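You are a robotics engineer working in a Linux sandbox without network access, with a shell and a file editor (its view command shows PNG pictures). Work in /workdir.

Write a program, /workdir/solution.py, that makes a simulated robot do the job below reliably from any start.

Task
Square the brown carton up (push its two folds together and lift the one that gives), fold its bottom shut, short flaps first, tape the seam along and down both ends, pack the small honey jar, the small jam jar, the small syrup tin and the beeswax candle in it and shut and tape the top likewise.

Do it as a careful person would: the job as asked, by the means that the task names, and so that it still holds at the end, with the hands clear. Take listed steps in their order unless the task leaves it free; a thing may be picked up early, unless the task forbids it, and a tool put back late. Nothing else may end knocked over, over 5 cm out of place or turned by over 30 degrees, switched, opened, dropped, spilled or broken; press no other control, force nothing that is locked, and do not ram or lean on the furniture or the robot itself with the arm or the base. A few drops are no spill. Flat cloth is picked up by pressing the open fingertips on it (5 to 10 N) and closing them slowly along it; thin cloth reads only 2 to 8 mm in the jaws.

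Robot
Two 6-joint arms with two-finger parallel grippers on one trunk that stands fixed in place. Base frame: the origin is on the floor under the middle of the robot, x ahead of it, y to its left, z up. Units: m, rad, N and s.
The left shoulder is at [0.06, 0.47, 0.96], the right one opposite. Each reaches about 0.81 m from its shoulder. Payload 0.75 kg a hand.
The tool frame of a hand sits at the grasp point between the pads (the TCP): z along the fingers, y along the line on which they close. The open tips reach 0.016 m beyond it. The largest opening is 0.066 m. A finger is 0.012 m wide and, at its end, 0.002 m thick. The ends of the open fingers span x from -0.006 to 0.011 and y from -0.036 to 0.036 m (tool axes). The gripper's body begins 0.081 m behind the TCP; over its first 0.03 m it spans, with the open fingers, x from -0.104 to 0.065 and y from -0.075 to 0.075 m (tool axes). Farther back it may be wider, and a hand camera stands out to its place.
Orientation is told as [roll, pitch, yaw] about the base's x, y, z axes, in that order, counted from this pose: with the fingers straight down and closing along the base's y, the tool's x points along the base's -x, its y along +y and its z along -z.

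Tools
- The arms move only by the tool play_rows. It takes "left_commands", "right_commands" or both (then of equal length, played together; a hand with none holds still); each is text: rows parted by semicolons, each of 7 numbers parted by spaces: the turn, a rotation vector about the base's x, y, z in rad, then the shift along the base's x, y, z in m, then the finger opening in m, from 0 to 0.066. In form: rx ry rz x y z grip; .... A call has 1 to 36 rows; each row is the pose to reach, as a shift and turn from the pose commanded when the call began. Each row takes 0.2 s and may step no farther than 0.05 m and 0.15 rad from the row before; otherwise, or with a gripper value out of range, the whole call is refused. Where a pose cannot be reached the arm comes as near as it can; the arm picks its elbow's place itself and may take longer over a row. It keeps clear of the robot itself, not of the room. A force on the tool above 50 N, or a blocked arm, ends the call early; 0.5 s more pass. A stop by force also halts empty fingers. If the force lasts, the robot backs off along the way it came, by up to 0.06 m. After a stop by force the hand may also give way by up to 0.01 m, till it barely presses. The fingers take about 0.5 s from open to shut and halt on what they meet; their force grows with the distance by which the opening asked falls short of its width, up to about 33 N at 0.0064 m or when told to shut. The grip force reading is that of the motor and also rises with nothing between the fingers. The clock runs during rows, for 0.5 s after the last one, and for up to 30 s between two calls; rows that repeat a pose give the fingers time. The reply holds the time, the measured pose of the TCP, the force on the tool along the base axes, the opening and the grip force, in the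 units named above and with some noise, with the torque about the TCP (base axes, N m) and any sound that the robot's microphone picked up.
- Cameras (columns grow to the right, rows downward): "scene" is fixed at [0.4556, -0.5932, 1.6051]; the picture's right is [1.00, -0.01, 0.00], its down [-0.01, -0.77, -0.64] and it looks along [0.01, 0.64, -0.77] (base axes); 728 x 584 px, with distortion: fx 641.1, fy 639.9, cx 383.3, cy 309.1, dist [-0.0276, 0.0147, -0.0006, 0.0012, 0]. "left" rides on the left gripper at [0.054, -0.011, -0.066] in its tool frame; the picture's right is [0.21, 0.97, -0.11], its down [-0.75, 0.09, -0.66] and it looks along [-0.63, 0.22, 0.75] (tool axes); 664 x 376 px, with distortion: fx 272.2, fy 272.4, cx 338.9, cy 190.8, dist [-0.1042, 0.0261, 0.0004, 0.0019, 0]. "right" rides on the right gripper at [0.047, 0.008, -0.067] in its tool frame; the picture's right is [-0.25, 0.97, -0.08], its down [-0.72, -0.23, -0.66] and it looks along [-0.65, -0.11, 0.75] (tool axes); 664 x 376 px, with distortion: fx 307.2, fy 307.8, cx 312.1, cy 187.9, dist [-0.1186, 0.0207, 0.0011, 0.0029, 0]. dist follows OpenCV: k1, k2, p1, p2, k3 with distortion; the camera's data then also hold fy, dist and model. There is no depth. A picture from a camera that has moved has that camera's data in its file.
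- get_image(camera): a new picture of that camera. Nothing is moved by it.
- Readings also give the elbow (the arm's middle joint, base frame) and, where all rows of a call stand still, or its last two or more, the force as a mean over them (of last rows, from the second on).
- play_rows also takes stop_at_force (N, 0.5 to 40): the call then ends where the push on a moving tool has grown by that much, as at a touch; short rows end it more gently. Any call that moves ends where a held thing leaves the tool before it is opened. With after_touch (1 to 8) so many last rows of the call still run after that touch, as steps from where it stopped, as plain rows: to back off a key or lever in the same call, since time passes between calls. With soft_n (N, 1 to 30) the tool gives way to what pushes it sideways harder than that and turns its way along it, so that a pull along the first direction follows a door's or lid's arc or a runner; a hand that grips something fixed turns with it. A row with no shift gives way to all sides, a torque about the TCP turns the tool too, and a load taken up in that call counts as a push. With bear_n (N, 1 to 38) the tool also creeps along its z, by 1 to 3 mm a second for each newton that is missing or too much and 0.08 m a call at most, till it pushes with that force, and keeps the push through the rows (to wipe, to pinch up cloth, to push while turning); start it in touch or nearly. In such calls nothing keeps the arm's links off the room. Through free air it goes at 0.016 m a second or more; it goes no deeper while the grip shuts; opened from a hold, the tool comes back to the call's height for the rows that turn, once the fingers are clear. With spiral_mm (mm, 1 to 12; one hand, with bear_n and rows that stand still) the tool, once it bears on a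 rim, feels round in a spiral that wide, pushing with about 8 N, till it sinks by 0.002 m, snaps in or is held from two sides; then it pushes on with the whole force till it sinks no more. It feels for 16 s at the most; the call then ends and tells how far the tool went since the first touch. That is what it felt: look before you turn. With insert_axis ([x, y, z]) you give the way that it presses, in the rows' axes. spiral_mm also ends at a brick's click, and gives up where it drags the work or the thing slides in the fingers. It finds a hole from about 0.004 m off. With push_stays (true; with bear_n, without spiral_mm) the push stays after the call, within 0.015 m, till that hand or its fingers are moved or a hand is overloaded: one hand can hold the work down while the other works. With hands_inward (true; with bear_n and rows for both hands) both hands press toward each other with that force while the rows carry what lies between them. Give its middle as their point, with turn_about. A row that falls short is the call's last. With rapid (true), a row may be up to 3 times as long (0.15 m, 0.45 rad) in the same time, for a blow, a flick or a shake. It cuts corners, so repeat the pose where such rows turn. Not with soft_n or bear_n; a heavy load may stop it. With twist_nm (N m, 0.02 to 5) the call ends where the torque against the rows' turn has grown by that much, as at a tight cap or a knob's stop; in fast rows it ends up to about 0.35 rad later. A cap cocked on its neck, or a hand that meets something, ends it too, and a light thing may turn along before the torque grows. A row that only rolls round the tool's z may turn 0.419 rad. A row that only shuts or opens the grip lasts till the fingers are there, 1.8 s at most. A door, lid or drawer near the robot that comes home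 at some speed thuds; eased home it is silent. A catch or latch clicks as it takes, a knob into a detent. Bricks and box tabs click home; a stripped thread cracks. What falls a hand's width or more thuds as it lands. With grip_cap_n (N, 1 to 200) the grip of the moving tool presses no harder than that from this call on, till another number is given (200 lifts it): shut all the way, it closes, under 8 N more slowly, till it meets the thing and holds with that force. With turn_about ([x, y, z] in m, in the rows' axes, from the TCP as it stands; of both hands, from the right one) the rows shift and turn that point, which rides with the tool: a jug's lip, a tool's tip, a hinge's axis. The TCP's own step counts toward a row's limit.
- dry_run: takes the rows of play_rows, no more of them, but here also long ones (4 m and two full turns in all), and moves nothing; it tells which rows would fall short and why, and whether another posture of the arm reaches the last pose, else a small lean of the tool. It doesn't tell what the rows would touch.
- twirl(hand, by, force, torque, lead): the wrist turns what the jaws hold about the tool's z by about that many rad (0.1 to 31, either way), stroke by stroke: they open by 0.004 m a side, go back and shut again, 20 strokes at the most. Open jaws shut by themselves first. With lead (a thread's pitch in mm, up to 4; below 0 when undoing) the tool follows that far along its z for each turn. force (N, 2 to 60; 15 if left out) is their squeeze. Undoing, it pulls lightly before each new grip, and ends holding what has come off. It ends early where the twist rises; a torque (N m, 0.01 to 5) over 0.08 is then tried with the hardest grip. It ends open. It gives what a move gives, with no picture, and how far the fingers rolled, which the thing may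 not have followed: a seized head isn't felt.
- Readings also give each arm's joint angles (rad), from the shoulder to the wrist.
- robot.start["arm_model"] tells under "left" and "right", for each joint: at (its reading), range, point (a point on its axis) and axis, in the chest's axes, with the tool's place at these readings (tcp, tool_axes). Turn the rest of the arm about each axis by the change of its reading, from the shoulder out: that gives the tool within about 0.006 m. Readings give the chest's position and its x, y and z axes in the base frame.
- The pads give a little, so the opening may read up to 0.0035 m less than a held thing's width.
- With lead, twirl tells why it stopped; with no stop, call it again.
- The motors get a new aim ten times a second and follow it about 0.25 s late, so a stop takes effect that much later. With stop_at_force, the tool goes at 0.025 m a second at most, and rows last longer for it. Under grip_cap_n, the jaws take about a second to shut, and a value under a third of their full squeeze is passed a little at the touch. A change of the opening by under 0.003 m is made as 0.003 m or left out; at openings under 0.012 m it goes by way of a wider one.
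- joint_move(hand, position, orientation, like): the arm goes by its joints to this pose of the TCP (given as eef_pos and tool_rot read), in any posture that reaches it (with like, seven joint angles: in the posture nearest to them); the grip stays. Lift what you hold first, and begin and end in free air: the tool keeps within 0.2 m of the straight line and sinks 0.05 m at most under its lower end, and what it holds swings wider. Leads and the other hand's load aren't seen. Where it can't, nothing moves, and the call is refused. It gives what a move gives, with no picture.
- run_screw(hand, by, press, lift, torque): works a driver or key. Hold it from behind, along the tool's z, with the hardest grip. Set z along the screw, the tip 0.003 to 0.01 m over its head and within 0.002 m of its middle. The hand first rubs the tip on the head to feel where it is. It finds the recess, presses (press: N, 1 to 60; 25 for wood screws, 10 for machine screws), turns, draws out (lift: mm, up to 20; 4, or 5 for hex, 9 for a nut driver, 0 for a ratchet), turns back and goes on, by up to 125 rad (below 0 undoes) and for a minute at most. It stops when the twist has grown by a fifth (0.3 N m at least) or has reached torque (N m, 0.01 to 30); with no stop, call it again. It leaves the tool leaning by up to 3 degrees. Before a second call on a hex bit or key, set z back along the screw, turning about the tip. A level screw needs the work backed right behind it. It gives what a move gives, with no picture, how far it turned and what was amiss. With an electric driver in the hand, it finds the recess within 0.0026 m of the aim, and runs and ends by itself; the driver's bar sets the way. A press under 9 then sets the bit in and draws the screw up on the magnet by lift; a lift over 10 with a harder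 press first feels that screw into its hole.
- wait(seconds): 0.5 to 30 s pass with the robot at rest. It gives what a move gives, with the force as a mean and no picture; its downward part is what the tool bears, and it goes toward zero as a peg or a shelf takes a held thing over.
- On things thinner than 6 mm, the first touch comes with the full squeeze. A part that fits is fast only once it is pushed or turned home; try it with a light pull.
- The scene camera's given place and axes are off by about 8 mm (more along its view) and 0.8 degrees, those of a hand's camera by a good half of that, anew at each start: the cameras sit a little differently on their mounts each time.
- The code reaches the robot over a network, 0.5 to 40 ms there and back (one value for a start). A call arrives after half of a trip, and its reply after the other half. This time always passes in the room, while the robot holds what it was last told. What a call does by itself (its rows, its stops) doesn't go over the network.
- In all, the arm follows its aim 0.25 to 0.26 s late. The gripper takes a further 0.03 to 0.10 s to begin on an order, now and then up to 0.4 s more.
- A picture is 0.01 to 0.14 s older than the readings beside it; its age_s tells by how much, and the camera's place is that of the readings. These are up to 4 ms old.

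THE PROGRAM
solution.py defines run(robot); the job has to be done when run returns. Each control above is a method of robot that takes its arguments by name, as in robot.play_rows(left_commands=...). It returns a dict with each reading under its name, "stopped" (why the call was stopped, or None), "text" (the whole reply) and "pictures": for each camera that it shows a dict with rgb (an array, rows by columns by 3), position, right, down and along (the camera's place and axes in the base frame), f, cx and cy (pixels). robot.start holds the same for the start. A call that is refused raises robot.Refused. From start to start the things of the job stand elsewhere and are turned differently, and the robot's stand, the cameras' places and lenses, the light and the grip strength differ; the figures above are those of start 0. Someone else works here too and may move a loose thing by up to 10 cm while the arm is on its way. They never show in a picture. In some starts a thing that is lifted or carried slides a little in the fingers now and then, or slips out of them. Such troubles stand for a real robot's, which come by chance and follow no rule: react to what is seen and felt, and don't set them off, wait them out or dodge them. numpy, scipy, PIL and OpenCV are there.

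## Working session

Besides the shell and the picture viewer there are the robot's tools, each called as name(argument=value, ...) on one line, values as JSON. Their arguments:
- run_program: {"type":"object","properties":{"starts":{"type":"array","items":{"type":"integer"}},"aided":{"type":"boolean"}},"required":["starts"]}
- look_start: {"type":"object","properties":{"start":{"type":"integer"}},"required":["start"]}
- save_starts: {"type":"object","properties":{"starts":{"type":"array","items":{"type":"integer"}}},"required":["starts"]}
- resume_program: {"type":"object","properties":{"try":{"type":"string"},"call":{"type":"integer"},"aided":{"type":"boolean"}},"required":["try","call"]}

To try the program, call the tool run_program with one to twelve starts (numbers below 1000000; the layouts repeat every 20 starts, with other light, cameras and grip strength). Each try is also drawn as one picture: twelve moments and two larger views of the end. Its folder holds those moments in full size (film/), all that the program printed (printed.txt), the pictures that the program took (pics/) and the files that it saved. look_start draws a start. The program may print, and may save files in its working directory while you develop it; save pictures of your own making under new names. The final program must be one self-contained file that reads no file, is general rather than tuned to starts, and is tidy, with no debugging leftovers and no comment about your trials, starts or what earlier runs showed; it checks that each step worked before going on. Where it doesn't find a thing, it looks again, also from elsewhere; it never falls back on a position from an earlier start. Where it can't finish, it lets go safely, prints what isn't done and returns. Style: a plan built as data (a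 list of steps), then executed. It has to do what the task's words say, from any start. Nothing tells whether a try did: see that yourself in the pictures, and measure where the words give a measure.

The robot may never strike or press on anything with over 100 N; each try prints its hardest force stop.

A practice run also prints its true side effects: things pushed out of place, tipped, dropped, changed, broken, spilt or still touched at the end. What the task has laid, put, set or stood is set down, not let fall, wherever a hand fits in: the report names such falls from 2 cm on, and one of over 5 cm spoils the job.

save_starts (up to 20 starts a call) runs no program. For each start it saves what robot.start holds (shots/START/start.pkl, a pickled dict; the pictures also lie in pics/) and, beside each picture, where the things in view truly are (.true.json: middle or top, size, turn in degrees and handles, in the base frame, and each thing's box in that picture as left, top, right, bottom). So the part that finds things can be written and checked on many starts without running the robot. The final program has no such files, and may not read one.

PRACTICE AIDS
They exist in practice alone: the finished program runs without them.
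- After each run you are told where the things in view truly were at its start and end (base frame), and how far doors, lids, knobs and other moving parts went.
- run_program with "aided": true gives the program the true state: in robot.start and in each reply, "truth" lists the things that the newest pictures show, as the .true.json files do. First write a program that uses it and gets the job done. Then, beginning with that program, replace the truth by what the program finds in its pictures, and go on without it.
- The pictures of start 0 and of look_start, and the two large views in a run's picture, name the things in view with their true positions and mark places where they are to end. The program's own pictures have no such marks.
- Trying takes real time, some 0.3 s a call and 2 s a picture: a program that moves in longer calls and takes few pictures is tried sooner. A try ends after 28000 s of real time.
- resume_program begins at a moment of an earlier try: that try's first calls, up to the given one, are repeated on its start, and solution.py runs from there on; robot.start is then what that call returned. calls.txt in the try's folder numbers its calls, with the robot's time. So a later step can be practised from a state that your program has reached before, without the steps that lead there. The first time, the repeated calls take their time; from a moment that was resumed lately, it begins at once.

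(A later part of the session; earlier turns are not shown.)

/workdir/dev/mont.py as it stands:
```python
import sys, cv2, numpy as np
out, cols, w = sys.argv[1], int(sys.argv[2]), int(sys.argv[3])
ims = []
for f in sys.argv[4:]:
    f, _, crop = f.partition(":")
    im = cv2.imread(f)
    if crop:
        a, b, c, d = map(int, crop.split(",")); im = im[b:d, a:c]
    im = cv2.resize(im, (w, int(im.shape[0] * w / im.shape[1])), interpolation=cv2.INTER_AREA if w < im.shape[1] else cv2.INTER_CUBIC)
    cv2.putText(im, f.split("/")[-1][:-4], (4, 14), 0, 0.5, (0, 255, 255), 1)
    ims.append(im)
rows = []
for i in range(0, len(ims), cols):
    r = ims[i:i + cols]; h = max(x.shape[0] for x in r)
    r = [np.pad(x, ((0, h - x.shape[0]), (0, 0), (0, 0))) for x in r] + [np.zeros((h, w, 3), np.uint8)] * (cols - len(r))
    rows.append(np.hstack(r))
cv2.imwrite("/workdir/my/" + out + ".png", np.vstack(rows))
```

```bash
cd /workdir/dev; cat p6_work.py
```

```text
# ---------------------------------------------------------------- the worker

# Places from which the left hand looks (x, y, z, azimuth, tilt, roll); the right hand's are their mirror images.
HIGH_LOOKS = ((0.26, 0.33, 1.03, 0, 0, 0), (0.40, 0.30, 1.03, 0, 0, 0), (0.53, 0.32, 1.04, 0, 5, 0),
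              (0.54, 0.50, 1.04, 0, 10, 0), (0.42, 0.56, 1.03, 0, 0, 0), (0.30, 0.44, 1.03, 20, 10, 0),
              (0.25, 0.57, 1.05, 20, 0, 0))
LOW_LOOKS = ((0.27, 0.07, 0.95, 10, 45, 135), (0.40, 0.18, 0.94, -50, 30, 90), (0.53, 0.15, 0.94, -90, 30, 90),
             (0.47, 0.19, 0.93, -130, 60, -90), (0.33, 0.17, 0.93, -90, 60, -90), (0.41, 0.07, 0.93, -90, 45, -135),
             (0.39, -0.02, 0.94, -30, 15, -90))
REST = (0.28, 0.44, 1.03, 0, 0, 0)
# Where a hand's camera sits, roughly, from the fingertips.
EYE = vec(0.048, 0, -0.083)


def mirrored(arm, x, y, z, azimuth, tilt, roll):
    return Pose((x, y * arm.side, z), aim(azimuth * arm.side, tilt, roll * arm.side))


def backed(pose, distance):
    return pose + pose.R[:, 2] * -distance


def variants(*options):
    """All combinations of the options, those that stray least from each one's first value coming first."""
    picks = sorted(itertools.product(*(range(len(values)) for values in options)), key=norm)
    return [tuple(values[i] for values, i in zip(options, pick)) for pick in picks]


def opening_for(width):
    return min(width + 0.022, OPEN)


class Worker(Body):
    """The robot together with what it knows of the table."""

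    def __init__(self, robot):
        super().__init__(robot)
        self.cameras = {arm: Camera(arm.name, arm) for arm in self.arms}
        self.cameras["scene"] = Camera("scene")
        self.items, self.gun, self.leaflet = make_things()
        self.flat = Thing("flat carton", [], [Part((0.274, 0.41), 0, 0.013, 0, -0.085)])
        self.carton = None
        self.table = Solid(Pose((0.6, 0, TABLE_GUESS - 0.4)), (0.4, 0.8, 0.4))
        self.level, self.spots = TABLE_GUESS, None
        self.held, self.attempt = {}, 0

    def other(self, arm):
        return self.right if arm is self.left else self.left

    def look(self, *eyes):
        cameras = [self.cameras[eye] for eye in eyes if eye in self.cameras]
        return [View(camera, self.robot.get_image(camera=camera.name)["pictures"][camera.name]) for camera in cameras]

    def obstacles(self, *but):
        things = (*self.items, self.gun, self.leaflet, self.flat, self.carton)
        return ([STAND] + [self.table] * (self.table not in but)
                + [solid for thing in things if thing and thing not in but for solid in thing.solids()])

    def take(self, reply):
        super().take(reply)
        for arm in self.emptied():
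            raise Trouble(f"the {self.held[arm][0].name} has left the fingers")

    def emptied(self):
        """The hands that have lost what they held."""
        return [arm for arm, (_, _, width) in self.held.items() if arm.width < width / 2]

    def way_to(self, arm, pose, opening):
        other = self.other(arm)
        solids = self.obstacles() + [Balls(arm_balls(other, other.q, other.width))]
        task = arm, arm.joints(pose, arm.q_sent), arm.width if arm in self.held else opening, solids
        return route(*task) or route(*task, 0.01, [*ring(0.04, 0.03, count=4), *ring(0.06, 0.2, count=4)])

    def travel(self, arm, pose, opening=None):
        """Brings one hand to the pose through free air."""
        opening = arm.grip if opening is None else opening
        way = self.way_to(arm, pose, opening)
        if way is None:
            raise Trouble(f"the {arm.name} hand finds no free way")
        path = [opening] * 2 * (opening < arm.grip) + [(arm.place(q), opening) for q in way]
        pace = 0.55 if arm in self.held else 1
        self.go({arm: path + path[-1:]}, by_joints=True, step=0.045 * pace, turn=0.14 * pace)
        if arm.adrift:
            self.swing(arm, pose, arm.q_sent)

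    def look_at(self, arm, target, distance, azimuth, pitch):
        """Brings the hand's camera to see the target between the open fingertips, and takes a picture."""
        solids = self.obstacles()
        for steeper, more in itertools.product((0, 10, 20, 30), (0, 15, -15, 30, -30)):
            turned = aim(azimuth + more * arm.side, 62 - pitch - steeper)
            pose = Pose(target, turned) @ Pose(vec(0.47, 0, -0.88) * (distance - 0.095))
            if (ease(arm, pose) > 0.05 and gap(arm_balls(arm, arm.joints(pose), OPEN), solids) > 0.02
                    and self.way_to(arm, pose, OPEN)):
                self.travel(arm, pose, OPEN); note('easiest', 'look', steeper, more)
                break
        else: note('easiest', 'look', 'none')
        return self.look(arm)

    def survey(self):
        """Looks the table over, calibrates arms and cameras on the flat carton and finds everything."""
        elsewhere = self.attempt * vec(-0.015, 0.02, 0.01, -6, 0, 0)
        for arm in self.arms:
            self.swing(arm, mirrored(arm, *HIGH_LOOKS[0]))
        views, self.flat.place = [], None
        for number, place in enumerate(HIGH_LOOKS + elsewhere):
            self.go({arm: [(mirrored(arm, *place), OPEN)] * 2 for arm in self.arms}, by_joints=True, step=0.045, turn=0.14)
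            views += self.look(*self.arms, *["scene"] * (number % 3 == 0))
        learn_casts(views)
        votes = Votes(views, self.level)
        locate(self.leaflet, votes, votes.grid[..., 0] > 0.5)
        for arm in self.arms:
            for place in (*LOW_LOOKS + elsewhere, REST):
                pose = mirrored(arm, *place)
                if ease(arm, pose) > 0 and gap(hand_balls(pose, OPEN), self.obstacles()) > 0.04:
                    self.travel(arm, pose)
                    views += self.look(arm)
        learn_casts(views)
        edges = self.find_flat(views, 600, list(self.cameras.values()))
        if not any(len(points) >= 55 and not view.camera.arm for view, (points, _, _) in zip(views, edges)):
            self.cameras.pop("scene", None)
            views = [view for view in views if view.camera.arm]
        self.level = self.flat.place[2]
        votes = Votes(views, self.level)
        self.table, self.spots = find_table(votes, self.flat.frame)
        self.find([self.leaflet], votes)
        votes = Votes(views, self.level, self.leaflet.solids())
        if not (self.find([self.gun], votes) and self.find(self.items, votes)):
            raise Trouble("not all things are to be seen")

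    def find_flat(self, views, least, cameras=()):
        """Places the flat carton by at least so many points on its outline, and returns those of each view."""
        score, place = rough_flat(views)
        if score < 0.15:
            raise Trouble("the flat carton is not to be seen")
        place[2] = self.level
        edges, misses = fit_flat(views, place, cameras); note("flat %.2f %d %.2f" % (score, len(misses), np.median(np.abs(misses))))
        if len(misses) < least or np.median(np.abs(misses)) > 0.4 + 0.3 * (not cameras):
            raise Trouble("the pictures disagree about the flat carton")
        self.flat.place = place
        return edges

    def find(self, things, votes):
        """Places the things so that together they fit the pictures best; tells whether all are to be seen."""
        free = (votes.clear_of(self.obstacles(self.table, self.flat, *things), 0.015)
                & (self.table.distance(votes.grid - Z * 0.1) < 0))

        def share_out(order):
            allowed, total, shares = free, 0, {}
            for thing in order:
                shares[thing] = allowed
                score, place = votes.search(thing, allowed)
                allowed = allowed & (np.linalg.norm(votes.grid - place[:3], axis=-1) > 0.038)
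                total += score
            return total, shares

        _, shares = max(map(share_out, itertools.permutations(things)), key=lambda result: result[0])
        return all([locate(thing, votes, allowed) for thing, allowed in shares.items()])

    def find_again(self, thing, views, radius):
        """Looks for the thing round where it was last known; of the yaws at which it looks alike, it keeps the nearest."""
        reach = radius + max(np.abs(points[:, :2]).max() for _, _, points in thing.probes)
        screens = self.leaflet.solids() + (self.carton.solids() if self.carton else [])
        known, period = thing.place, rad(thing.yaws.stop)
        is_there = self.find([thing], Votes(views, self.level, screens, known[:2] - reach, known[:2] + reach))
        if len(thing.postures) < 2:
            thing.place[3] += period * round((known[3] - thing.place[3]) / period)
        return is_there

    # ------------------------------------------------------------ planning moves

    def sweep(self, arm, path, near=RELAXED):
        """How much slack the joints keep along the path, and the balls that the arm sweeps."""
        pose, q, opening, slack, balls = None, None, arm.grip, 1.0, []
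        for point in path:
            end, opening = waypoint(point, pose, opening)
            count = 1 + int(pose is not None and max(norm(end.p - pose.p) / 0.025, norm(logr(end.R @ pose.R.T)) / 0.2))
            for share in np.arange(1, count + 1) / count:
                between = pose.blend(end, share) if pose else end
                last, q = q, arm.joints(between, near)
                slack = min(slack, ease(arm, between, near), 1 - np.abs(q - last).max() if pose else 1)
                balls.append(arm_balls(arm, q, opening))
            if slack < 0:
                break
            pose = end
        return slack, np.vstack(balls)

    def easiest(self, arm, make, choices, solids=(), near=RELAXED):
        """Of the choices, the one for which the arm follows make(*choice) best; of equally good ones, the first."""
        def cost(choice):
            slack, balls = self.sweep(arm, make(*choice), near)
            nearest = gap(balls[balls[:, 3] > 0.017], solids)
            if slack < 0.02 or nearest < -0.004:
                return math.inf
            return self.toll(balls) + 8 * max(0, 0.2 - slack) + 100 * max(0, 0.01 - nearest)

        total, choice = min(((cost(choice) + number / len(choices) / 2, choice) for number, choice in enumerate(choices)), default=(math.inf, None))
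        if total == math.inf:
            raise Trouble(f"the {arm.name} hand finds no way to do it")
        note("easiest", make.__name__, choice, "%.1f" % total)
        return choice

    def in_the_way(self, balls):
        return [thing for thing in (*self.items, self.gun) if gap(balls, thing.solids()) < 0.008]

    def toll(self, balls):
        """What it costs to have these balls swept: things to move first, and nearness to what stays."""
        nearest = gap(balls, [STAND] + self.leaflet.solids())
        if nearest < 0.003:
            return math.inf
        return max(0, 0.02 - nearest) * 100 + sum(3 if thing is self.gun else 0.1 for thing in self.in_the_way(balls))

    # ------------------------------------------------------------ picking and placing

    def stance_cost(self, arm, pose, opening, solids):
        """How awkward it is to bring the hand to this pose along its fingers."""
        slack = min(ease(arm, pose), ease(arm, backed(pose, 0.08)))
        if slack < 0.05:
            return math.inf
        balls = np.vstack([arm_balls(arm, arm.joints(backed(pose, back)), opening) for back in (0, 0.02, 0.05)])
        nearest = gap(balls, solids)
        if nearest < -0.002:
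            return math.inf
        return max(0, 0.012 - nearest) * 80 + max(0, 0.4 - slack) + max(0, arm.strain(arm.joints(pose)) - 7.5) * 0.5

    def grasps(self, thing):
        """The ways to take the thing where it stands, the best first: (cost, arm, grip, width)."""
        solids = self.obstacles(thing, self.table)
        ways = [(cost + self.stance_cost(arm, thing.frame @ grip, opening_for(width), solids), arm, grip, width)
                for arm in self.arms for grip, width, cost in thing.grips()]
        return sorted((way for way in ways if way[0] < math.inf), key=lambda way: way[0])

    def pick(self, thing, choose):
        """Takes the thing in the way that choose() gives as (arm, grip, width, ...), having looked at it once more."""
        for _ in range(6):
            choice = choose()
            arm, grip, width = choice[:3]
            opening, expected = opening_for(width), thing.frame @ grip
            vantages = [expected @ vantage for vantage in thing.vantages if ease(arm, expected @ vantage) > 0.04]
            self.travel(arm, max(vantages, key=lambda vantage: min((vantage @ EYE)[2] - self.level, 0.115)), opening)
            if not self.find_again(thing, self.look(arm, "scene"), 0.08):
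                self.seek(thing, arm)
                continue
            grip = min((grip for grip, _, _ in thing.grips()), key=lambda grip: norm((thing.frame @ grip).R - expected.R))
            pose = thing.frame @ grip
            if (norm(pose.p - expected.p) > 0.025
                    or self.stance_cost(arm, pose, opening, self.obstacles(thing, self.table)) == math.inf):
                continue
            self.travel(arm, backed(pose, 0.05))
            self.settle({arm: backed(pose, 0.05)}, 0.003, 1)
            self.go({arm: [backed(arm.goal, -0.05)] * 2 + [0.0] * 4}, step=0.015)
            if abs(arm.width - width + 0.001) < 0.007:
                break
            self.go({arm: [opening] * 3 + [backed(pose, 0.08)]}, step=0.015)
        else:
            raise Trouble(f"the fingers do not get hold of the {thing.name}")
        hand = thing.frame.inv() @ arm.pose
        askew = 0 if thing.is_round else (heading(hand.R[:, 1]) + 45) % 90 - 45
        closing = hand.R[:, 1]
        held = Pose(hand.p + closing * (closing @ (grip.p - hand.p)), spin(Z, -askew) @ hand.R).inv()
        self.held[arm], thing.place = (thing, held, width), None
        if not thing.home or (apart(thing.home, pose @ held) > 0.03 and not thing.is_astray):
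            thing.home = pose @ held
        arm.bulk, arm.load = carried(thing.balls, held), (thing.weight, TIP @ held @ thing.balls[:, :3].mean(axis=0))
        self.heave(arm)
        return choice

    def heave(self, arm):
        """Lifts the hand a little. Where the stretched arm proves too weak for that, it draws the thing in over the table."""
        def room(pose):
            return min(gap(arm_balls(arm, arm.joints(pose), arm.width), self.obstacles(self.table)), 0.008)

        pose, bearable = arm.pose, math.inf
        for _ in range(8):
            self.go({arm: [pose + Z * 0.03]})
            if arm.pose.p[2] < pose.p[2] + 0.018:
                bearable = max(arm.strain(arm.q) - 1, 8.3)
            if arm.strain(arm.q) < bearable:
                return
            inward = unit((arm.shoulder - pose.p) * (1, 1, 0)) * 0.02
            pose = max((pose + spin(Z, turn) @ inward for turn in (0, 30, -30, 60, -60, 90, -90)), key=room)

    def put(self, arm, frame):
        """Lowers the held thing from above the frame till it stands, which it does sooner if it has slid in the fingers."""
        thing, held, _ = self.held[arm]
        above = frame @ held.inv() + Z * 0.018
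        self.go({arm: [above] * 2}, step=0.012)
        self.settle({arm: above}, 0.003, 1)
        start, end = arm.goal, arm.pressing(arm.goal + Z * -0.018, Z * -(thing.weight + 2))
        for share in (0.3, 0.6, 1):
            if arm.force[2] < 15:
                self.go({arm: [start.blend(end, share)] * 2}, step=0.005)
        note("put", thing.name, ints(((arm.pose @ held).p - frame.p) * 1000))
        if (arm.pose @ held).p[2] > frame.p[2] + 0.025:
            raise Trouble(f"something is under the {thing.name}")
        if frame.R[2, 2] > 0.5:
            thing.posture, thing.postures = UPRIGHT, ()
        foot = arm.pose @ held @ thing.posture.inv()
        thing.place, thing.is_astray = np.r_[foot.p[:2], frame.p[2] - thing.posture.p[2], rad(heading(foot.R[:, 0]))], False
        self.empty(arm)

    def release(self, arm):
        self.go({arm: [(arm.pose, min(arm.width + 0.011, OPEN))] * 3 + [arm.pose + Z * 0.05]}, step=0.012)

    def empty(self, arm):
        del self.held[arm]
        arm.bulk, arm.load = arm.bulk[:0], (0.0, np.zeros(3))

    def seek(self, thing, arm, has_fallen=False):
        """Looks for a thing that has left its place, from more and more places."""
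        if has_fallen or thing.is_lying:
            thing.postures = thing.landings
        views = self.look("scene")
        places = sorted(HIGH_LOOKS, key=lambda place: norm(mirrored(arm, *place).p - thing.place[:3]))
        for count, place in enumerate(places):
            self.travel(arm, mirrored(arm, *place), OPEN)
            views += self.look(arm)
            if count and self.find_again(thing, views, 0.06 + 0.04 * count) and (not thing.postures or self.examine(thing, arm)):
                return
        raise Trouble(f"the {thing.name} is not to be seen")

    def examine(self, item, arm):
        """Looks down on a fallen item from several sides to learn its posture; tells whether it is there."""
        target, views = item.place[:3] + Z * 0.025, []
        for turn, pitch in ((0, 88), (45, 68), (0, 64), (-45, 68)):
            views += self.look_at(arm, target, 0.27, heading(target - arm.shoulder) + turn, pitch)
        if not self.find_again(item, views, 0.03):
            return False
        item.postures = [item.posture] * int(item.is_lying); note("examined", rep(item))
        return True

    def free_frames(self, thing, posture, wanted):
        """Frames for the thing on the table that leave the wanted balls free, the best first."""
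        groups, options = (self.obstacles(thing, self.table), [Balls(wanted[wanted[:, 2] - wanted[:, 3] < self.level + 0.1])]), []
        for turn in range(-180, 180, 30) if thing.is_lying else range(-90, 91, 30):
            turned = Pose(R=spin(Z, turn + deg(thing.place[3]))) @ posture
            points = self.spots[:, None] + turned @ thing.balls[:, :3]
            room, spare = (np.min([solid.distance(points.reshape(-1, 3)).reshape(points.shape[:2]) - thing.balls[:, 3] for solid in group], axis=(0, 2))
                           for group in groups)
            way = np.linalg.norm(self.spots - thing.place[:3], axis=1)
            costs = way + abs(turn) / 1000 + 5 * (0.04 - room).clip(0) + 3 * (0.04 - spare).clip(0)
            options += [(costs[i], turned + self.spots[i]) for i in np.flatnonzero((room > 0.015) & (spare > 0.022))]
        return [frame for _, frame in sorted(options, key=lambda option: option[0])]

    def parking(self, thing, wanted):
        """A grasp, and a free frame that it reaches. A lying thing is stood up, or else laid within reach of a grip that can stand it up."""
        solids, grasps = self.obstacles(thing, self.table), self.grasps(thing)
        for posture, next_grips in [(UPRIGHT, ())] + [(thing.posture, thing.grips()[0][:1])] * thing.is_lying:
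            fitting = [(arm, grip, width) for _, arm, grip, width in grasps if suits_table(posture @ grip)][:8]
            for frame, (arm, grip, width) in itertools.product(self.free_frames(thing, posture, wanted), fitting):
                if (norm(((frame @ grip).p - arm.shoulder)[:2]) < 0.62
                        and all(self.stance_cost(arm, frame @ hold, opening_for(width), solids) < 0.3 for hold in (grip, *next_grips))):
                    return arm, grip, width, frame
        raise Trouble(f"there is no room to set the {thing.name} aside")

    def set_aside(self, thing, wanted):
        for _ in range(3):
            arm, _, _, frame = self.pick(thing, lambda: self.parking(thing, wanted))
            self.set_down(arm, frame)
            if not thing.is_lying:
                break

    def set_down(self, arm, frame):
        self.travel(arm, frame @ self.held[arm][1].inv() + Z * 0.025)
        self.put(arm, frame)
        self.release(arm)
```

```bash
cd /workdir/dev; python3 mont.py a 3 600 ../runs/145_start973/pics/000_scene.png ../runs/145_start973/pics/004_left.png ../runs/145_start973/pics/005_right.png ../runs/145_start973/pics/031_left.png ../runs/145_start973/pics/050_right.png ../runs/145_start973/pics/054_right.png; cat p1_sight.py; sed -n 1,40p p0_core.py
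```

```text
# ---------------------------------------------------------------- cameras

CARD_TONE = vec(0.19, 0.31, 0.15)


class Camera:
    """A camera, and what is learnt about it: how it truly sits and in what tone it shows the card."""

    def __init__(self, name, arm=None):
        self.name, self.arm = name, arm
        self.errors = np.zeros(6)
        self.cast = np.zeros(3)


class View:
    """One picture, and where it was taken from."""

    def __init__(self, camera, picture):
        self.camera = camera
        u, _, v = np.linalg.svd(np.column_stack([picture["right"], picture["down"], picture["along"]]))
        self.mount = Pose(picture["position"], u @ v)
        if camera.arm:
            self.mount, self.q = camera.arm.reading.inv() @ self.mount, camera.arm.q
        self.focus = vec(picture["f"], picture.get("fy", picture["f"]))
        self.centre = vec(picture["cx"], picture["cy"])
        self.lens = np.array(picture.get("dist", np.zeros(5)), float)
        self.rgb = np.asarray(picture["rgb"])
        self.smooth = cv2.GaussianBlur(self.rgb.astype(np.float32), (0, 0), 0.8)
        self.size = vec(*self.rgb.shape[1::-1])
        self.free = None

    @property
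    def pose(self):
        arm, errors = self.camera.arm, self.camera.errors
        holder = arm.place(self.q) @ TIP.inv() if arm else Pose()
        return holder @ self.mount @ Pose(errors[:3], rotv(errors[3:]))

    def project(self, points, pose=None):
        """Pixels of the points; far outside the picture for those beside or behind the camera."""
        local = (pose or self.pose).inv() @ points
        ahead = local[..., 2] > 0.4 * np.linalg.norm(local, axis=-1)
        x, y = np.moveaxis(local[..., :2] / np.where(ahead, local[..., 2], 1.0)[..., None], -1, 0)
        k1, k2, p1, p2, k3 = self.lens
        r = x * x + y * y
        swell = 1 + r * (k1 + r * (k2 + r * k3))
        bent = np.stack([x * swell + 2 * p1 * x * y + p2 * (r + 2 * x * x),
                         y * swell + 2 * p2 * x * y + p1 * (r + 2 * y * y)], -1)
        return np.where(ahead[..., None], bent * self.focus + self.centre, -1e4)

    def holds(self, pixels):
        return np.all((pixels > 2) & (pixels < self.size - 3), axis=-1)

    def shows(self, pixels):
        """Whether the pixels lie in the picture and off the robot, which is the grey that reaches in from its border."""
        if self.free is None:
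            tones = self.tones(lattice(*map(np.arange, self.size)))
            grey = (greyness(tones) & (tones[..., 2] < 0.15)).astype(np.uint8)
            _, patches = cv2.connectedComponents(np.pad(cv2.morphologyEx(grey, cv2.MORPH_OPEN, np.ones((5, 5))), 1, constant_values=1))
            self.free = cv2.dilate((patches == patches[0, 0]).astype(np.uint8), np.ones((7, 7)))[1:-1, 1:-1] == 0
        return self.free[tuple(np.moveaxis(np.clip(pixels + 0.5, 0, self.size - 1).astype(int), -1, 0))]

    def colours(self, pixels):
        flat = pixels.reshape(-1, 2).astype(np.float32)
        rows = np.resize(flat, (len(flat) // 256 + 1, 256, 2))
        colours = cv2.remap(self.smooth, rows, None, cv2.INTER_LINEAR, borderMode=cv2.BORDER_REPLICATE)
        return colours.reshape(-1, 3)[:len(flat)].reshape(*pixels.shape[:-1], 3)

    def tones(self, pixels):
        """Logs of red over green, of green over blue and of the brightness, without the camera's cast."""
        red, green, blue = np.moveaxis(np.log(self.colours(pixels) + 4), -1, 0)
        return np.stack([red - green, green - blue, green - math.log(128)], -1) - self.camera.cast
"""Squares a flat carton up, folds and tapes its bottom, packs four things in it, and folds and tapes its top.

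make_plan lists the steps with their checks; run carries them out and tries a failed one again.
"""

import collections
import contextlib
import copy
import heapq
import itertools
import math
from functools import partial

import cv2
import numpy as np
from scipy.spatial.transform import Rotation

X, Y, Z = np.eye(3)
DOWN = np.diag([-1.0, 1.0, -1.0])
HANDS = ("left", "right")
rad, deg = math.radians, math.degrees


class Trouble(Exception):
    """A step did not do what it should."""


# ---------------------------------------------------------------- geometry

def vec(*values):
    return np.array(values, float)


def norm(v):
    return float(np.linalg.norm(v))


def unit(v):
    return np.asarray(v, float) / norm(v)
```

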